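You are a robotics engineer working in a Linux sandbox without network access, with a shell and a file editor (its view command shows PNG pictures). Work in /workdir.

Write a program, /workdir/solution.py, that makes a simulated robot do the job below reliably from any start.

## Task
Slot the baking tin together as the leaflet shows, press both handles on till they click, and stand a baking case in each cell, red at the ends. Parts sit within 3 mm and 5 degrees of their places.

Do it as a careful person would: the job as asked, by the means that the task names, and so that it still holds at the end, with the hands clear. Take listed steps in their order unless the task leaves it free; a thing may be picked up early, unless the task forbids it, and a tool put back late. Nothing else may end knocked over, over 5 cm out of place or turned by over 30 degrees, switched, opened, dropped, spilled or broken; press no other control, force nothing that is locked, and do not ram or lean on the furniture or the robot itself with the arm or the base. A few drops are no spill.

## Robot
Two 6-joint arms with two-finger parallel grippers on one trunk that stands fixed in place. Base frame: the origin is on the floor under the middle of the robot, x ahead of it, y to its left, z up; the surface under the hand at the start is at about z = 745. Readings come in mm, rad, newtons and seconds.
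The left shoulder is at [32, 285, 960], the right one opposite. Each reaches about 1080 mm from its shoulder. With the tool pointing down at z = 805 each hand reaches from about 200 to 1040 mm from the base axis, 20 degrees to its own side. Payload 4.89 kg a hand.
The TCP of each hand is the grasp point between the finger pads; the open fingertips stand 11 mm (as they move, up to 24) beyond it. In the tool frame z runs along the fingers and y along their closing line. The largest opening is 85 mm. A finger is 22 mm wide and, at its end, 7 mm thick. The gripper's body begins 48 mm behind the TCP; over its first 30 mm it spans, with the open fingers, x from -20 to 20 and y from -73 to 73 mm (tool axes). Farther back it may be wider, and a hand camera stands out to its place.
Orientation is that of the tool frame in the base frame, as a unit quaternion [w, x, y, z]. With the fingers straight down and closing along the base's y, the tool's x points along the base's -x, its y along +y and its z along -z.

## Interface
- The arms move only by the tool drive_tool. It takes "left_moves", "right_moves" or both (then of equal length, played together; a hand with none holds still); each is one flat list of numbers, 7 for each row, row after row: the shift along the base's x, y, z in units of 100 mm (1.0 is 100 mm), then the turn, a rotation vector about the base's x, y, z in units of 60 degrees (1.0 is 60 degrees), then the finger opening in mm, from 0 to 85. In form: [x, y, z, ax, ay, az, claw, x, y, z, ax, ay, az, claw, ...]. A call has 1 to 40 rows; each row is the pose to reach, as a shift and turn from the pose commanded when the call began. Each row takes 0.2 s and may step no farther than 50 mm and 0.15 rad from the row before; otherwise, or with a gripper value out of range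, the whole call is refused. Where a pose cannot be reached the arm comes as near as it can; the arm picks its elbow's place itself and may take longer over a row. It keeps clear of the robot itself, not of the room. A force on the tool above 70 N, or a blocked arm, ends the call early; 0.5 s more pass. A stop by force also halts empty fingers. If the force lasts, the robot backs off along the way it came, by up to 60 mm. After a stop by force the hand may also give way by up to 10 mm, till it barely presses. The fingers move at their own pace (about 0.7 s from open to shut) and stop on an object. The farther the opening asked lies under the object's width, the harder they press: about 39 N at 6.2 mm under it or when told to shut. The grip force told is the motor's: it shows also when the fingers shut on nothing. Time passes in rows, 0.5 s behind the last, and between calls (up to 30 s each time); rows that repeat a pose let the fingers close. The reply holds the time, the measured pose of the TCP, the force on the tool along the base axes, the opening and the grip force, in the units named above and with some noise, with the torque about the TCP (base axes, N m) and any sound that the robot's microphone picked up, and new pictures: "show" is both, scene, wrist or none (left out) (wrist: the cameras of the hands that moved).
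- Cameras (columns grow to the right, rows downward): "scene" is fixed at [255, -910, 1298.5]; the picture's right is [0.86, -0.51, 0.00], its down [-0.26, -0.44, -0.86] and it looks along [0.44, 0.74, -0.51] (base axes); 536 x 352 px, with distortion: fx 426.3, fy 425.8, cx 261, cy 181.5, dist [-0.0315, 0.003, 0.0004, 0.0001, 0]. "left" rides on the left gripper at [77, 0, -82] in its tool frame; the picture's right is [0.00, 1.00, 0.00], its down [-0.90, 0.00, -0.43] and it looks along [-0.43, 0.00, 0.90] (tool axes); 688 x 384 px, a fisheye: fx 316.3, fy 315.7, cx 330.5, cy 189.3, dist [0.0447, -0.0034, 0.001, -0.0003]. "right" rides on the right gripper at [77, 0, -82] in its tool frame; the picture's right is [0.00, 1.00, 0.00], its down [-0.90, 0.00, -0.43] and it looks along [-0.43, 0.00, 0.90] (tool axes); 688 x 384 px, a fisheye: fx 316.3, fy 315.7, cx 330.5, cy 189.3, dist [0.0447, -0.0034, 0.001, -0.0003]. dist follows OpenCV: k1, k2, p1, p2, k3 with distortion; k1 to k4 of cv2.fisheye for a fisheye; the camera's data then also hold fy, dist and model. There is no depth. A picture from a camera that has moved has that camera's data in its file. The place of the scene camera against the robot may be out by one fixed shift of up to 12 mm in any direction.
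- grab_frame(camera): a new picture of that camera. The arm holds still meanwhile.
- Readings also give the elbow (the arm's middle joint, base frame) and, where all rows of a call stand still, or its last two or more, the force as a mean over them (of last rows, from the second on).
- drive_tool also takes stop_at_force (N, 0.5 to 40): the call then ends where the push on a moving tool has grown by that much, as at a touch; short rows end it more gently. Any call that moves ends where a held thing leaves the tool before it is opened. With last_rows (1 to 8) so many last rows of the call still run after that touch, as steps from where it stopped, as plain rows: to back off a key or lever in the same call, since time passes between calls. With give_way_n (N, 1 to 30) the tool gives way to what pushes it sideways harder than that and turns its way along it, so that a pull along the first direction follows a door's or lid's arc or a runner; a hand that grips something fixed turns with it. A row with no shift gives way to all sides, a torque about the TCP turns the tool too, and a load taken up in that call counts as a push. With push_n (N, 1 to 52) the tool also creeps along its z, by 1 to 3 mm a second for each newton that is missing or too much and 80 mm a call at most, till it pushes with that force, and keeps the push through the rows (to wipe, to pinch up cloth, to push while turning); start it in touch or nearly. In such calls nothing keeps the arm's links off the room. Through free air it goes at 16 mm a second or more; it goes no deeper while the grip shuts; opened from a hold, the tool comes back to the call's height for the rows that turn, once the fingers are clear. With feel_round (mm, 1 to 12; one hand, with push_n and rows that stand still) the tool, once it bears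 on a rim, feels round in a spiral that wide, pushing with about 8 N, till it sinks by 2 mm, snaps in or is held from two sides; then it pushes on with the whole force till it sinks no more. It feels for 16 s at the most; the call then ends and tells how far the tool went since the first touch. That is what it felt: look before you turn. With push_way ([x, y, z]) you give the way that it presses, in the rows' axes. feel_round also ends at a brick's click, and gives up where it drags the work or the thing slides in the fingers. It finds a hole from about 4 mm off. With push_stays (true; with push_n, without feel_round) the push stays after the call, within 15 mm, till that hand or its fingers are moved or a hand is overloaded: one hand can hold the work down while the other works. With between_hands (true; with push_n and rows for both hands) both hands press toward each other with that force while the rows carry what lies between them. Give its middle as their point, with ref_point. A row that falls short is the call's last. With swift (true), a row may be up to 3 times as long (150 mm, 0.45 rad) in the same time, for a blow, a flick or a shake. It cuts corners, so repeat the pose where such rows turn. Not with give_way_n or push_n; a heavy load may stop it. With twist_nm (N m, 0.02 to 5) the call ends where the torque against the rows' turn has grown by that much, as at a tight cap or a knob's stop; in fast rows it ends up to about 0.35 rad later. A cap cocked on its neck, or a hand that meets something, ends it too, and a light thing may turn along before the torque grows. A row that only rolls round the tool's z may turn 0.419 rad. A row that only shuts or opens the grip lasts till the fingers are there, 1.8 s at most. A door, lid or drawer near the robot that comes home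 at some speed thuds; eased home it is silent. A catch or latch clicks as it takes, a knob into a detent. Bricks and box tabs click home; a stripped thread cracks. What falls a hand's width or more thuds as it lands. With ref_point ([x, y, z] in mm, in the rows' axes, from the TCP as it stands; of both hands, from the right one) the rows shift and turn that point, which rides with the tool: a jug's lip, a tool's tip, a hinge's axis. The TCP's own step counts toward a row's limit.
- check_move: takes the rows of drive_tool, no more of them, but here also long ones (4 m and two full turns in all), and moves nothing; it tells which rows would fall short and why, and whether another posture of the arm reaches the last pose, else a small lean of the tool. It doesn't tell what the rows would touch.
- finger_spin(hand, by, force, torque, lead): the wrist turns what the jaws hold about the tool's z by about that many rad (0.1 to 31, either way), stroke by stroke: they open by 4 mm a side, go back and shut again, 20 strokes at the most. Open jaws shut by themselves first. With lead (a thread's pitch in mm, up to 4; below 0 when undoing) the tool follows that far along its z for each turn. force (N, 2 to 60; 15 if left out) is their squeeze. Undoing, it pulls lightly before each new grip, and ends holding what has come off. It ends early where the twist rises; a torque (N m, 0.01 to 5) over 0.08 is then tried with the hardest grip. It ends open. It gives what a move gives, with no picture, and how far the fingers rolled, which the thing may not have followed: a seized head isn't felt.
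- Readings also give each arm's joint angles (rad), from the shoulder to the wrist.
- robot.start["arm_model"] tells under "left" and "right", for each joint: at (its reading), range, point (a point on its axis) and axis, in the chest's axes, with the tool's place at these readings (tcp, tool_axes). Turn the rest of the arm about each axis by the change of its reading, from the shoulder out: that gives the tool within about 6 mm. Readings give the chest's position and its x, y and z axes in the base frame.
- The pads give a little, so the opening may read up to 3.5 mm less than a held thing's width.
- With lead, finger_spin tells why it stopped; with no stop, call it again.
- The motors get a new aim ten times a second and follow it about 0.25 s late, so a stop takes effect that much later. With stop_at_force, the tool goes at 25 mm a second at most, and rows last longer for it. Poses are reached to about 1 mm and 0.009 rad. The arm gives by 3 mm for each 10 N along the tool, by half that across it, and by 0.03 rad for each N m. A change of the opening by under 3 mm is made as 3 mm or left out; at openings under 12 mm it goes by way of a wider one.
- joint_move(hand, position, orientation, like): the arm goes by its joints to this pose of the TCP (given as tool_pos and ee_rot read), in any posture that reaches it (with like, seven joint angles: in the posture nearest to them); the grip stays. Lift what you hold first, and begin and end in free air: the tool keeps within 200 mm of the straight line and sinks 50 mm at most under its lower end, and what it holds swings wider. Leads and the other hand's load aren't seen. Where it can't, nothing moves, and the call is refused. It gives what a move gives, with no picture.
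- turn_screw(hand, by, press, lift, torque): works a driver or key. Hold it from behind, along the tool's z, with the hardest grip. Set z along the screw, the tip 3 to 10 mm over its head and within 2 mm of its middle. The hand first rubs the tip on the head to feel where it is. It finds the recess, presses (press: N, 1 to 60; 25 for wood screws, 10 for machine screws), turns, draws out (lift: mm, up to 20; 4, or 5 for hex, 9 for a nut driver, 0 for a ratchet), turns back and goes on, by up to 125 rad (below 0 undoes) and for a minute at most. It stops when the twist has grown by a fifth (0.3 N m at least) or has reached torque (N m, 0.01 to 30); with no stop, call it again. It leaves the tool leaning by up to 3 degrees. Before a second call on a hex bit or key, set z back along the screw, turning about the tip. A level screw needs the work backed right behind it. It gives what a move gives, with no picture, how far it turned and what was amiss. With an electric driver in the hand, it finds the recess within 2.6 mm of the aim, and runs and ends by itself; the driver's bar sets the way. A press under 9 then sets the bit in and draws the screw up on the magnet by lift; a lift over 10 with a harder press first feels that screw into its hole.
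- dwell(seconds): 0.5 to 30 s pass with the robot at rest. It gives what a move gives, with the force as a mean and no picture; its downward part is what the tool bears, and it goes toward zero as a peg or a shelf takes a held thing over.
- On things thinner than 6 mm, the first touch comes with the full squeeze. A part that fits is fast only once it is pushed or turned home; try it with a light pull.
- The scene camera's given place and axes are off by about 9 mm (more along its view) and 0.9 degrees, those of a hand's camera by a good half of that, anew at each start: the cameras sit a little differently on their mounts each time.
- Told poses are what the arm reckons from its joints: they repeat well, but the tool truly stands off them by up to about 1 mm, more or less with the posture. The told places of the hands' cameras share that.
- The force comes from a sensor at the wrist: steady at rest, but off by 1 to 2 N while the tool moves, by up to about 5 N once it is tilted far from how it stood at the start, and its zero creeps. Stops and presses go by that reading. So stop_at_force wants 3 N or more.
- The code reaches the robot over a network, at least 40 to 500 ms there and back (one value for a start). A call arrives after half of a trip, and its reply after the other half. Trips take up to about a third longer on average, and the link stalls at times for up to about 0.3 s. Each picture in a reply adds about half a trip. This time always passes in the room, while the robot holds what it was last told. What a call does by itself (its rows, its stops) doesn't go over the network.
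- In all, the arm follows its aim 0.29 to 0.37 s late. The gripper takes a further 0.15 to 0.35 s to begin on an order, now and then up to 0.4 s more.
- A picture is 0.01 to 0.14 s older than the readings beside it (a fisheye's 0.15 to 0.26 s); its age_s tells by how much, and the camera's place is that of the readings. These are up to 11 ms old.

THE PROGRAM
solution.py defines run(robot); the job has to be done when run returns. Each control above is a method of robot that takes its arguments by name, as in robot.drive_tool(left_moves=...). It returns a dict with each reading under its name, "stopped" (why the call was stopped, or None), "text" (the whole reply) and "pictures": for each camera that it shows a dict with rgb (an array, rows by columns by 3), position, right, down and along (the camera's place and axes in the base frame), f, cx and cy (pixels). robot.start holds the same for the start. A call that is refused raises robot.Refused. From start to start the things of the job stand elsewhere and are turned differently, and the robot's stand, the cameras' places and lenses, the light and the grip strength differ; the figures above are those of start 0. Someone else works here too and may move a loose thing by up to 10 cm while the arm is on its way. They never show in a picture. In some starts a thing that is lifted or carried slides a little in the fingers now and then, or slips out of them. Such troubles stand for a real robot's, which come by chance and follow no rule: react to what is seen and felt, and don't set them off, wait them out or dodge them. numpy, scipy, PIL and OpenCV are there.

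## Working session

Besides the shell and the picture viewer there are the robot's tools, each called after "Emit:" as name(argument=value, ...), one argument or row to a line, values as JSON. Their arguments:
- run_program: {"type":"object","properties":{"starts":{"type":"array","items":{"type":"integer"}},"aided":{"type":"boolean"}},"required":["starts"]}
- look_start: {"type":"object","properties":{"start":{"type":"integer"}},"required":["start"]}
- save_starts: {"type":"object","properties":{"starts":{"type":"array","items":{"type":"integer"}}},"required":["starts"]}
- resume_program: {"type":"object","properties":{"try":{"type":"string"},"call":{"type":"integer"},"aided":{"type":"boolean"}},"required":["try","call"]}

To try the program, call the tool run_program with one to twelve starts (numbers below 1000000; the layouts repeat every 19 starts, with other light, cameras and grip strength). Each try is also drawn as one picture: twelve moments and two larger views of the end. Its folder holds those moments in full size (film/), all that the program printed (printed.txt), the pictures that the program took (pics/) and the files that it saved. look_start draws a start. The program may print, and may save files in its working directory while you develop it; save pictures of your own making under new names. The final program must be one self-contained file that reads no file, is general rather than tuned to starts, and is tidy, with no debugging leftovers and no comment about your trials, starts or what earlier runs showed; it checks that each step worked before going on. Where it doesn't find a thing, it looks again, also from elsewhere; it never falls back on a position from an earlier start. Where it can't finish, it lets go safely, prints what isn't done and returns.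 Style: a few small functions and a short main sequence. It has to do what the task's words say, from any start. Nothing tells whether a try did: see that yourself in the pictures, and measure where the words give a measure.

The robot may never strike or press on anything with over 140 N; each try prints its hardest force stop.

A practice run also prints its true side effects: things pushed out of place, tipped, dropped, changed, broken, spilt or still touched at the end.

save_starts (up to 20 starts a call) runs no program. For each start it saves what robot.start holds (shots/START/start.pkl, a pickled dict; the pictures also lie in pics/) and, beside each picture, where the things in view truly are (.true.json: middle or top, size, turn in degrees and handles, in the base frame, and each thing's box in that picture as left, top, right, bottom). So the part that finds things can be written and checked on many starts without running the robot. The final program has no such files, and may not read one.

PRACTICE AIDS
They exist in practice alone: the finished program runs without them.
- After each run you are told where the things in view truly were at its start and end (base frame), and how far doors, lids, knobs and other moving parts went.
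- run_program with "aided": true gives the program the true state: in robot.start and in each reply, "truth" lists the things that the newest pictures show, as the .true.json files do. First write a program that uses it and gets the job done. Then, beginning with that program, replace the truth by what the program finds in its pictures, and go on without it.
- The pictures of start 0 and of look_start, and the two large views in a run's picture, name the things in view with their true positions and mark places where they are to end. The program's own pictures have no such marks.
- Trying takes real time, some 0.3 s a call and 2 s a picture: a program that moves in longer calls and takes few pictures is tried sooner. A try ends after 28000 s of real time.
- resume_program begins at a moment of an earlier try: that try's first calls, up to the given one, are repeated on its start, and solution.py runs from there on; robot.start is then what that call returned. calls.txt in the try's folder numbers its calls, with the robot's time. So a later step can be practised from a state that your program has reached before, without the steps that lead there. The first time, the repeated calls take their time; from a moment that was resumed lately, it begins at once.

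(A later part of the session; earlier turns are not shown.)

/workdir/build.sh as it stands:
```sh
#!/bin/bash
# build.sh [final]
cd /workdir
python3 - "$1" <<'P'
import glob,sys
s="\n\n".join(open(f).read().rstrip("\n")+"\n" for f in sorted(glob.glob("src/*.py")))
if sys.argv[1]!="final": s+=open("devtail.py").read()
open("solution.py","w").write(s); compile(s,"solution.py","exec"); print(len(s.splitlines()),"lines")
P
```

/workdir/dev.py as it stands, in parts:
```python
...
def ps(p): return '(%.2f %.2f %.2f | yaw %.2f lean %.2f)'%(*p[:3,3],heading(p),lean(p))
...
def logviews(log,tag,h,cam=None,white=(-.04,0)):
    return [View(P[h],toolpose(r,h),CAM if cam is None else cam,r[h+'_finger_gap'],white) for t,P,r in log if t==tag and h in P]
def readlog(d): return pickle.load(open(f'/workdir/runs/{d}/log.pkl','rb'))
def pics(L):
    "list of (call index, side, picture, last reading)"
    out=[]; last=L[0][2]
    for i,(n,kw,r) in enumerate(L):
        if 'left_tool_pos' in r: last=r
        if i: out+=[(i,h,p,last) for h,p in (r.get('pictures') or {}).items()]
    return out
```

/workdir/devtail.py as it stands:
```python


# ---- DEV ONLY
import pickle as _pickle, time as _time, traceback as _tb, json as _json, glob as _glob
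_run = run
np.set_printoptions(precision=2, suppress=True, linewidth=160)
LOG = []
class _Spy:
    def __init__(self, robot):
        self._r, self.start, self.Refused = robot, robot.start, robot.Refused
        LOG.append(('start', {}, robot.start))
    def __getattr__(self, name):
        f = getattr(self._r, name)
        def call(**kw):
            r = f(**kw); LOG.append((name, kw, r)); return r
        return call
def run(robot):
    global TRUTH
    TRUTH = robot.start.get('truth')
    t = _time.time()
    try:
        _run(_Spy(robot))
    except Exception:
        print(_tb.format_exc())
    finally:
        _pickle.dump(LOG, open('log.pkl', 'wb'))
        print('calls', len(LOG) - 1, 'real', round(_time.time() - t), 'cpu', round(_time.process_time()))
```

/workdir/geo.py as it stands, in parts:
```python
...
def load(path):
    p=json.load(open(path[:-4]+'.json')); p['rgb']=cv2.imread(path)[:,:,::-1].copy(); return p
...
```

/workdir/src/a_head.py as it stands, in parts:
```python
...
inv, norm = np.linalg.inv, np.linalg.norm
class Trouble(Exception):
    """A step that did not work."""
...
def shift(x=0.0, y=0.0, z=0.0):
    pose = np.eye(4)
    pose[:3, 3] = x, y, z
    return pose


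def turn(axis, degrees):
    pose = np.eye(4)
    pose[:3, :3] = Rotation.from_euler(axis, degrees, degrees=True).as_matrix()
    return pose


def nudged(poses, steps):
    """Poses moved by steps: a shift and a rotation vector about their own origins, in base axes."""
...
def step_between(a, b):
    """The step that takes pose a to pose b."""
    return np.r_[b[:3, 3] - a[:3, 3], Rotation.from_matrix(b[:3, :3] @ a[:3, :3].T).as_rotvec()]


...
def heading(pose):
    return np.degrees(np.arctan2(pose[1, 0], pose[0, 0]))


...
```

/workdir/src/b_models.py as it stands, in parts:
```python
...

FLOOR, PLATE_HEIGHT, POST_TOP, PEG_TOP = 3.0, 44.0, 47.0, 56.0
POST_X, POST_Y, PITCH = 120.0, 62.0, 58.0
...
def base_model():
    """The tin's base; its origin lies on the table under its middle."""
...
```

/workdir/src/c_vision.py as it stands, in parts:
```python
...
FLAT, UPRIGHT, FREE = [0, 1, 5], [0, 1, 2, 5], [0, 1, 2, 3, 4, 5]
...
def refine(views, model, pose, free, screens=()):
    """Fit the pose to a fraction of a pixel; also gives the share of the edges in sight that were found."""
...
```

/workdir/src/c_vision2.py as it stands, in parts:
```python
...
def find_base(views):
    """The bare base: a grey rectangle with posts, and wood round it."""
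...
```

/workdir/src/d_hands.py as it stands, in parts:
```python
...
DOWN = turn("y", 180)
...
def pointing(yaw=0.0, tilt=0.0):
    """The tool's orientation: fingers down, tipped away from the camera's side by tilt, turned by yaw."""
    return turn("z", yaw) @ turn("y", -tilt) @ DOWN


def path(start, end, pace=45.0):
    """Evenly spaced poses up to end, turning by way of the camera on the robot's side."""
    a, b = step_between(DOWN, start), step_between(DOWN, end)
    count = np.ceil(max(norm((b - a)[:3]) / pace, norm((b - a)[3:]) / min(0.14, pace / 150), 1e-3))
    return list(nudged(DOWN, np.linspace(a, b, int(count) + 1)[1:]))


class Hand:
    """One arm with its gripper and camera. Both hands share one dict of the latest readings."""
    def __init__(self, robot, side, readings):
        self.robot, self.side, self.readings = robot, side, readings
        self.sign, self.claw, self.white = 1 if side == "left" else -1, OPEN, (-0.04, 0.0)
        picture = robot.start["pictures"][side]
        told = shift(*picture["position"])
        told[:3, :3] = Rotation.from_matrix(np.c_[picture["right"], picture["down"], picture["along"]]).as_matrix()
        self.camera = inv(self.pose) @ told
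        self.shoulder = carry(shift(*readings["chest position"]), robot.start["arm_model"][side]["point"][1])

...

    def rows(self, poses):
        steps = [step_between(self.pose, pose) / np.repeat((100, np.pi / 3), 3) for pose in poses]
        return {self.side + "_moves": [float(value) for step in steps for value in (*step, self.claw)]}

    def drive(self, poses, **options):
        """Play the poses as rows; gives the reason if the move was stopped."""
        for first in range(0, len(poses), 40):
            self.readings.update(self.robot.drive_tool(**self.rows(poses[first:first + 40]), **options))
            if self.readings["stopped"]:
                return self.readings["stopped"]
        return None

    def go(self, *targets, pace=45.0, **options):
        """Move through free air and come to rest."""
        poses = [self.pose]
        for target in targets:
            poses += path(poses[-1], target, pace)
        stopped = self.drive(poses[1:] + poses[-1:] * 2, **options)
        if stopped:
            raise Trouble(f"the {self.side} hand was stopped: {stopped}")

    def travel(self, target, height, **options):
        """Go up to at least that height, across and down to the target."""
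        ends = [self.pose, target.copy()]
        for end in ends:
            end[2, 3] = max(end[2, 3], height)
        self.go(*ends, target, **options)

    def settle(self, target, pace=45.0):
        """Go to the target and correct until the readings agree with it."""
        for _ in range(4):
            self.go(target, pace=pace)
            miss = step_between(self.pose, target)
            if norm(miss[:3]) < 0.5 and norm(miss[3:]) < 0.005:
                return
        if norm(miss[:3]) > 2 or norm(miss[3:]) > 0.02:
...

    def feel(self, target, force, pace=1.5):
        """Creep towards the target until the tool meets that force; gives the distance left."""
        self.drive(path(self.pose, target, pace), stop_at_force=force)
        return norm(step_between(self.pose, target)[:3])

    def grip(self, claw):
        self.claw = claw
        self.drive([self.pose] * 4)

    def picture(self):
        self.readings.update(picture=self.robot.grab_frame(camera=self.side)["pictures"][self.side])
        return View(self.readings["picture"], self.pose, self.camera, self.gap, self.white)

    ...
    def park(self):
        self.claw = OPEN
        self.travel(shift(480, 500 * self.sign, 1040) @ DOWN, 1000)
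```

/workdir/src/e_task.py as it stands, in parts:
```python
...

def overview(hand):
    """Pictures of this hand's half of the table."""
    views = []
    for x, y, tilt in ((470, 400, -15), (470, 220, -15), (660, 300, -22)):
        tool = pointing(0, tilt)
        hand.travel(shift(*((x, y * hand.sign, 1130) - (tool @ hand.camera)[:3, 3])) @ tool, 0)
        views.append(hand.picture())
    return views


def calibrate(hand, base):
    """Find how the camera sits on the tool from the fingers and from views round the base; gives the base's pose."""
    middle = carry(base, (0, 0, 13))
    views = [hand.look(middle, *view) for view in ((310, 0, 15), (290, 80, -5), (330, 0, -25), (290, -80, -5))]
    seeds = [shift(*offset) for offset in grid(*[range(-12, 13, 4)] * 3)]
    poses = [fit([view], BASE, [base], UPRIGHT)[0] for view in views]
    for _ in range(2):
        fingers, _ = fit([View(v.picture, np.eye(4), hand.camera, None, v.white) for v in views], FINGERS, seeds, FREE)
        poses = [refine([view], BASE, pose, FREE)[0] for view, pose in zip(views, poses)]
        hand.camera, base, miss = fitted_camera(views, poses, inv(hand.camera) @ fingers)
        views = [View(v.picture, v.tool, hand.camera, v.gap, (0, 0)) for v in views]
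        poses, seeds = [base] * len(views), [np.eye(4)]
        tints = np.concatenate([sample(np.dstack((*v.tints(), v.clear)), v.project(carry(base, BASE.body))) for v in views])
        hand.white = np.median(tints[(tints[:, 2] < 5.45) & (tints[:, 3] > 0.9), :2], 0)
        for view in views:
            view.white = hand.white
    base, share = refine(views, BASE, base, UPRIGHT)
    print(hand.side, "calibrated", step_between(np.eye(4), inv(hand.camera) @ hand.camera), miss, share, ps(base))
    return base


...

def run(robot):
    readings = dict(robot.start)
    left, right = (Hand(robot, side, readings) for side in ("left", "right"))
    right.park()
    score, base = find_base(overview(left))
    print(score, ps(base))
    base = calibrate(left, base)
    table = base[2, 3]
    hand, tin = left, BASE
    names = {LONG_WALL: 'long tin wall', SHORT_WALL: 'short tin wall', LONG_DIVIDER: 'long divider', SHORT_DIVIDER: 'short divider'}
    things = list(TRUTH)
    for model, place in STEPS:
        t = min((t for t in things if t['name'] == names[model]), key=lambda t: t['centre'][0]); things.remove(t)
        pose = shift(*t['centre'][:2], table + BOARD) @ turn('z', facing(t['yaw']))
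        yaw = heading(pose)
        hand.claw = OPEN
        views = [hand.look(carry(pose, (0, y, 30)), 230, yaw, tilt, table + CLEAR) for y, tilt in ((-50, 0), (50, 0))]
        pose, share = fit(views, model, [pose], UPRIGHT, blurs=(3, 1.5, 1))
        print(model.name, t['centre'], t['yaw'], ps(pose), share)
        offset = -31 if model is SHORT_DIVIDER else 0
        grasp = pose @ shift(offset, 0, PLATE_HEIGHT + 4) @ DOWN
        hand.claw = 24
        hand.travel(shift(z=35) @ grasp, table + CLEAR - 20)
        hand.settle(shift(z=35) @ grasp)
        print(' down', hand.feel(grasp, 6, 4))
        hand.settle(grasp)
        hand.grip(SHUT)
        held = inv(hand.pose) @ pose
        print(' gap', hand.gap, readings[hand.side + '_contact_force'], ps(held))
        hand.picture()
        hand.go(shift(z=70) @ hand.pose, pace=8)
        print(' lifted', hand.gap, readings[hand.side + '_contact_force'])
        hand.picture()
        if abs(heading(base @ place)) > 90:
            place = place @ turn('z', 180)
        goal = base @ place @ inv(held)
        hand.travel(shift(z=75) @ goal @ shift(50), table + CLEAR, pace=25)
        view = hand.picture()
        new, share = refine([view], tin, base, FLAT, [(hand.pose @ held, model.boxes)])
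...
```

View /workdir/tmp/a.png

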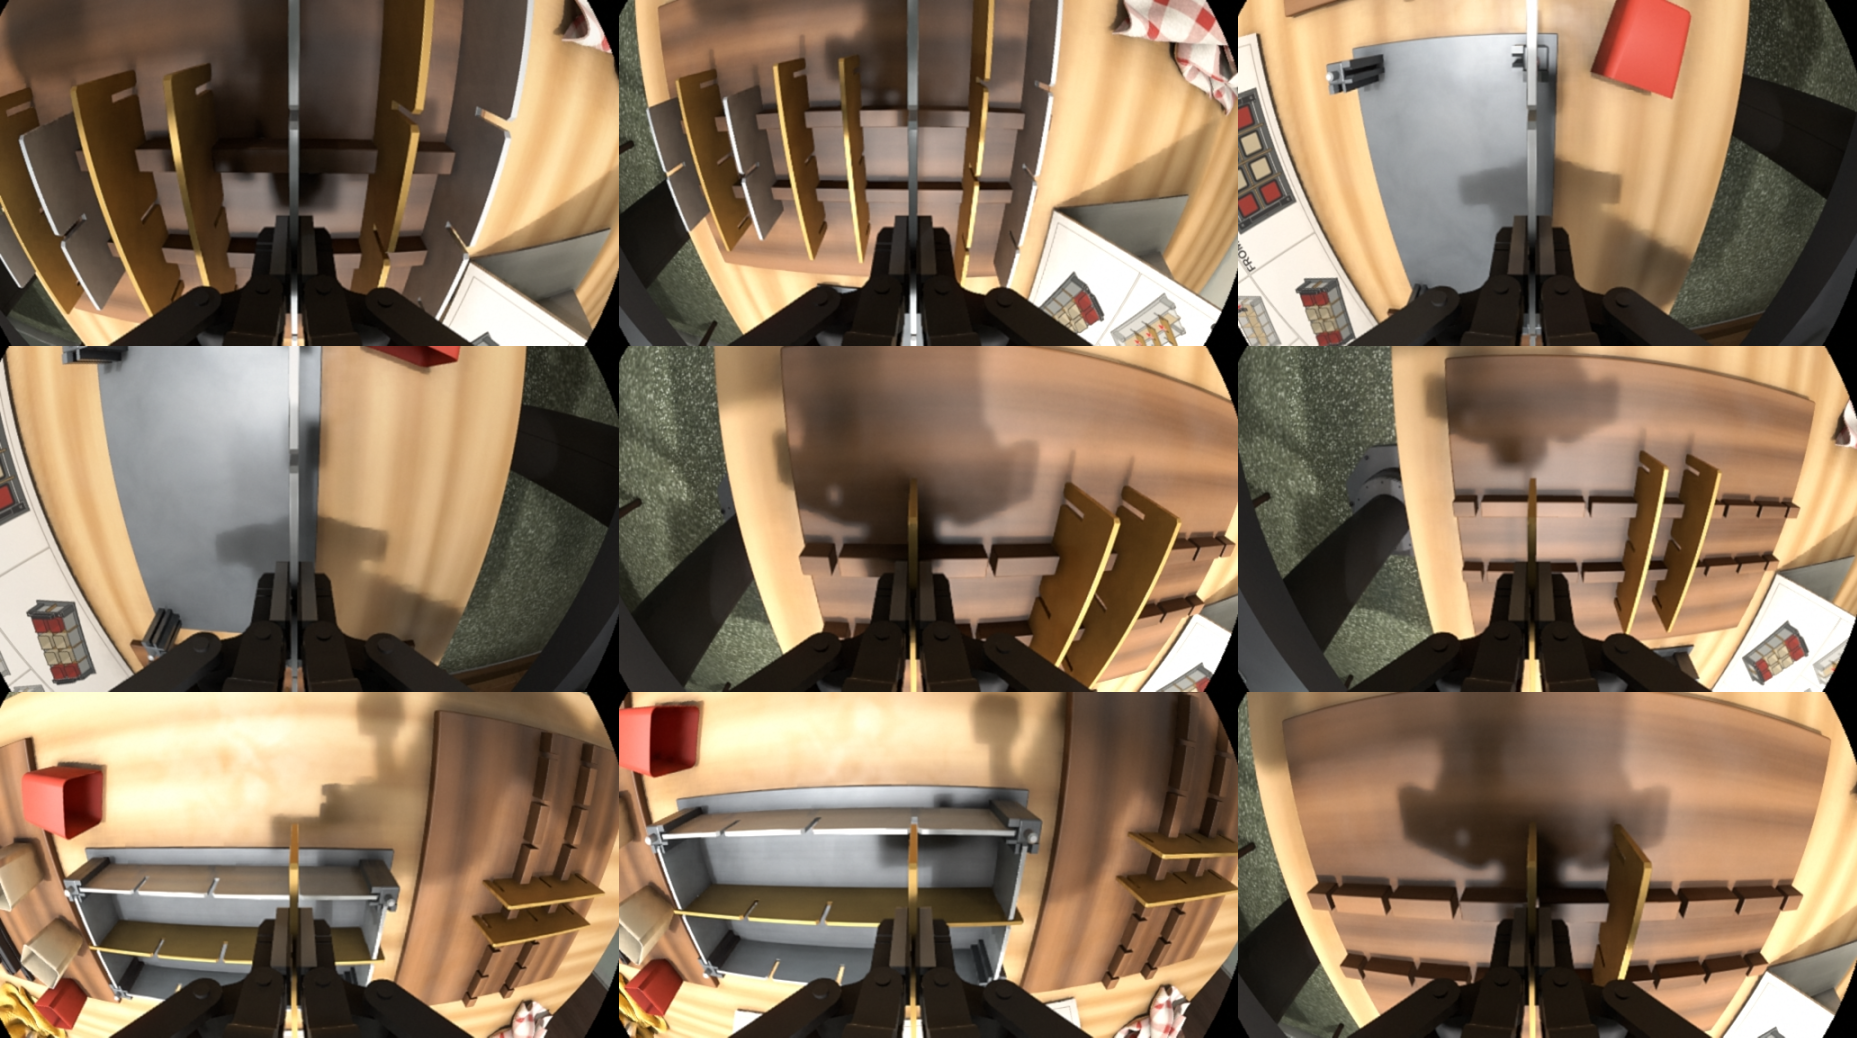

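```bash
cd /workdir
python3 - <<'E'
import re
s=open('/workdir/src/d_hands.py').read()
a=s.index('    def rows(self'); b=s.index('    def feel(self')
s=s[:a]+'''    def drive(self, poses, **options):
        """Play the poses as rows, and keep track of the pose commanded; gives the reason for a stop, if any."""
        for first in range(0, len(poses), 40):
            part = poses[first:first + 40]
            steps = [step_between(self.aim, pose) / np.repeat((100, np.pi / 3), 3) for pose in part]
            options[self.side + "_moves"] = [float(value) for step in steps for value in (*step, self.claw)]
            self.readings.update(self.robot.drive_tool(**options))
            miss = step_between(part[-1], self.pose)
            arrived = not self.readings["stopped"] and norm(miss[:3]) < 2 and norm(miss[3:]) < 0.02
            self.aim = nudged(part[-1], miss / 5) if arrived else self.pose
            if self.readings["stopped"]:
                return self.readings["stopped"]
        return None

    def go(self, *targets, pace=45.0):
        """Move through free air and come to rest."""
        poses = [self.aim]
        for target in targets:
            poses += path(poses[-1], target, pace)
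        stopped = self.drive(poses[1:] + poses[-1:] * 2)
        if stopped:
            raise Trouble(f"the {self.side} hand was {stopped}")

    def travel(self, target, height, pace=45.0):
        """Go up to at least that height, across and down to the target."""
        ends = [self.aim.copy(), target.copy()]
        for end in ends:
            end[2, 3] = max(end[2, 3], height)
        self.go(*ends, target, pace=pace)

'''+s[b:]
s=s.replace("self.drive(path(self.pose, target, pace)","self.drive(path(self.aim, target, pace)").replace("self.drive([self.pose] * 4)","self.drive([self.aim] * 4)")
s=s.replace("self.camera = inv(self.pose) @ told","self.aim, self.camera = self.pose, inv(self.pose) @ told")
open('/workdir/src/d_hands.py','w').write(s)
s=open('/workdir/src/b_models.py').read()
s=s.replace("FLOOR, PLATE_HEIGHT, POST_TOP, PEG_TOP = 3.0, 44.0, 47.0, 56.0","FLOOR, PLATE_HEIGHT, POST_TOP, PEG_TOP = 4.0, 44.0, 48.0, 56.0")
open('/workdir/src/b_models.py','w').write(s)
E
cat > tmp/t7.py <<'E'
exec(open('/workdir/dev.py').read())
CAL=pickle.load(open('tmp/cal.pkl','rb'))
for FLOOR,POST_TOP,PEG_TOP in [(3,47,56),(4,48,56),(4,47,56),(3.5,47.5,56),(4,48,57),(4,49,57),(4,46,56)]:
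    B=base_model(); out=[]
    for s in [0,4,7,8,10,11,15]:
        log=pickle.load(open(f'runs/005_start{s}/log.pkl','rb'))
        for h in ['left','right']:
            cam,p,w=CAL[s,h]; V=logviews(log,'cal',h,cam,w); p,q=refine(V,B,p,UPRIGHT); out.append((q,p[2,3]))
    print(FLOOR,POST_TOP,PEG_TOP,'%.3f %.2f'%tuple(np.mean(out,0)))
E
python3 tmp/t7.py
cp src/e_task.py tmp/e_task_v1.py
python3 - <<'E'
s=open('/workdir/src/e_task.py').read()
a=s.index('def overview'); b=s.index('def calibrate')
s=s[:a]+'''def overview(hand):
    """Pictures of this hand's half of the table."""
    tool = pointing(-90 * hand.sign, -20)
    views = []
    for x, y in ((520, 400), (660, 260), (520, 120), (660, -20)):
        hand.travel(shift(*((x, y * hand.sign, 1150) - (tool @ hand.camera)[:3, 3])) @ tool, 1040)
        views.append(hand.picture())
    return views


'''+s[b:]
s=s[:s.index('def run(')]+'''def run(robot):
    readings = dict(robot.start)
    left, right = hands = [Hand(robot, side, readings) for side in ("left", "right")]
    right.park()
    out = {}
    for hand in hands:
        views = overview(hand)
        score, base = find_base(views)
        print(score, ps(base))
        base = calibrate(hand, base)
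        out[hand.side] = dict(camera=hand.camera, white=hand.white, base=base, views=[(v.picture, v.tool, v.gap) for v in views])
        hand.park()
    _pickle.dump(out, open('survey.pkl', 'wb'))
    if abs(base[0, 3] - 563) < 3 and abs(heading(base)) < 2:
        for roll, flip in ((45, 0), (45, 180), (90, 0)):
            for dx in (50, -50):
                L = shift(520 + dx, 0, 950) @ turn('x', -roll) @ DOWN @ turn('z', flip) @ shift(z=-20 - (25 if roll == 90 else 0))
                R = shift(520, 0, 950) @ turn('x', roll) @ DOWN @ shift(z=-26)
                left.claw, right.claw = 44, 24
                try:
                    if flip: left.go(L @ turn('z', 90) @ shift(z=-60)); left.drive([L @ turn('z', a) @ shift(z=-60) for a in np.linspace(90, 0, 14)[1:]]); left.drive([L @ shift(z=z) for z in (-30, 0, 0)])
                    else: left.go(L @ shift(z=-60), L)
                    print(roll, flip, dx, 'L', step_between(L, left.pose), readings['left_joint angles'], readings['text'].split('chest axes')[1][55:])
                    right.go(R @ shift(z=-60))
                    print(right.feel(R, 6, 4), step_between(R, right.pose), readings['right_joint angles'], readings['text'].split('chest axes')[1][55:])
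                    robot.grab_frame(camera='scene'); right.picture()
                    right.go(R @ shift(z=-80))
                    if flip: left.drive([L @ turn('z', a) for a in np.linspace(0, 90, 14)[1:]])
                except Exception as e:
                    print(e)
'''
open('/workdir/src/e_task.py','w').write(s)
E
./build.sh
```

```text
3 47 56 0.695 744.99
4 48 56 0.692 744.11
4 47 56 0.701 744.28
3.5 47.5 56 0.696 744.56
4 48 57 0.693 744.03
4 49 57 0.679 743.86
4 46 56 0.690 744.31
690 lines
```

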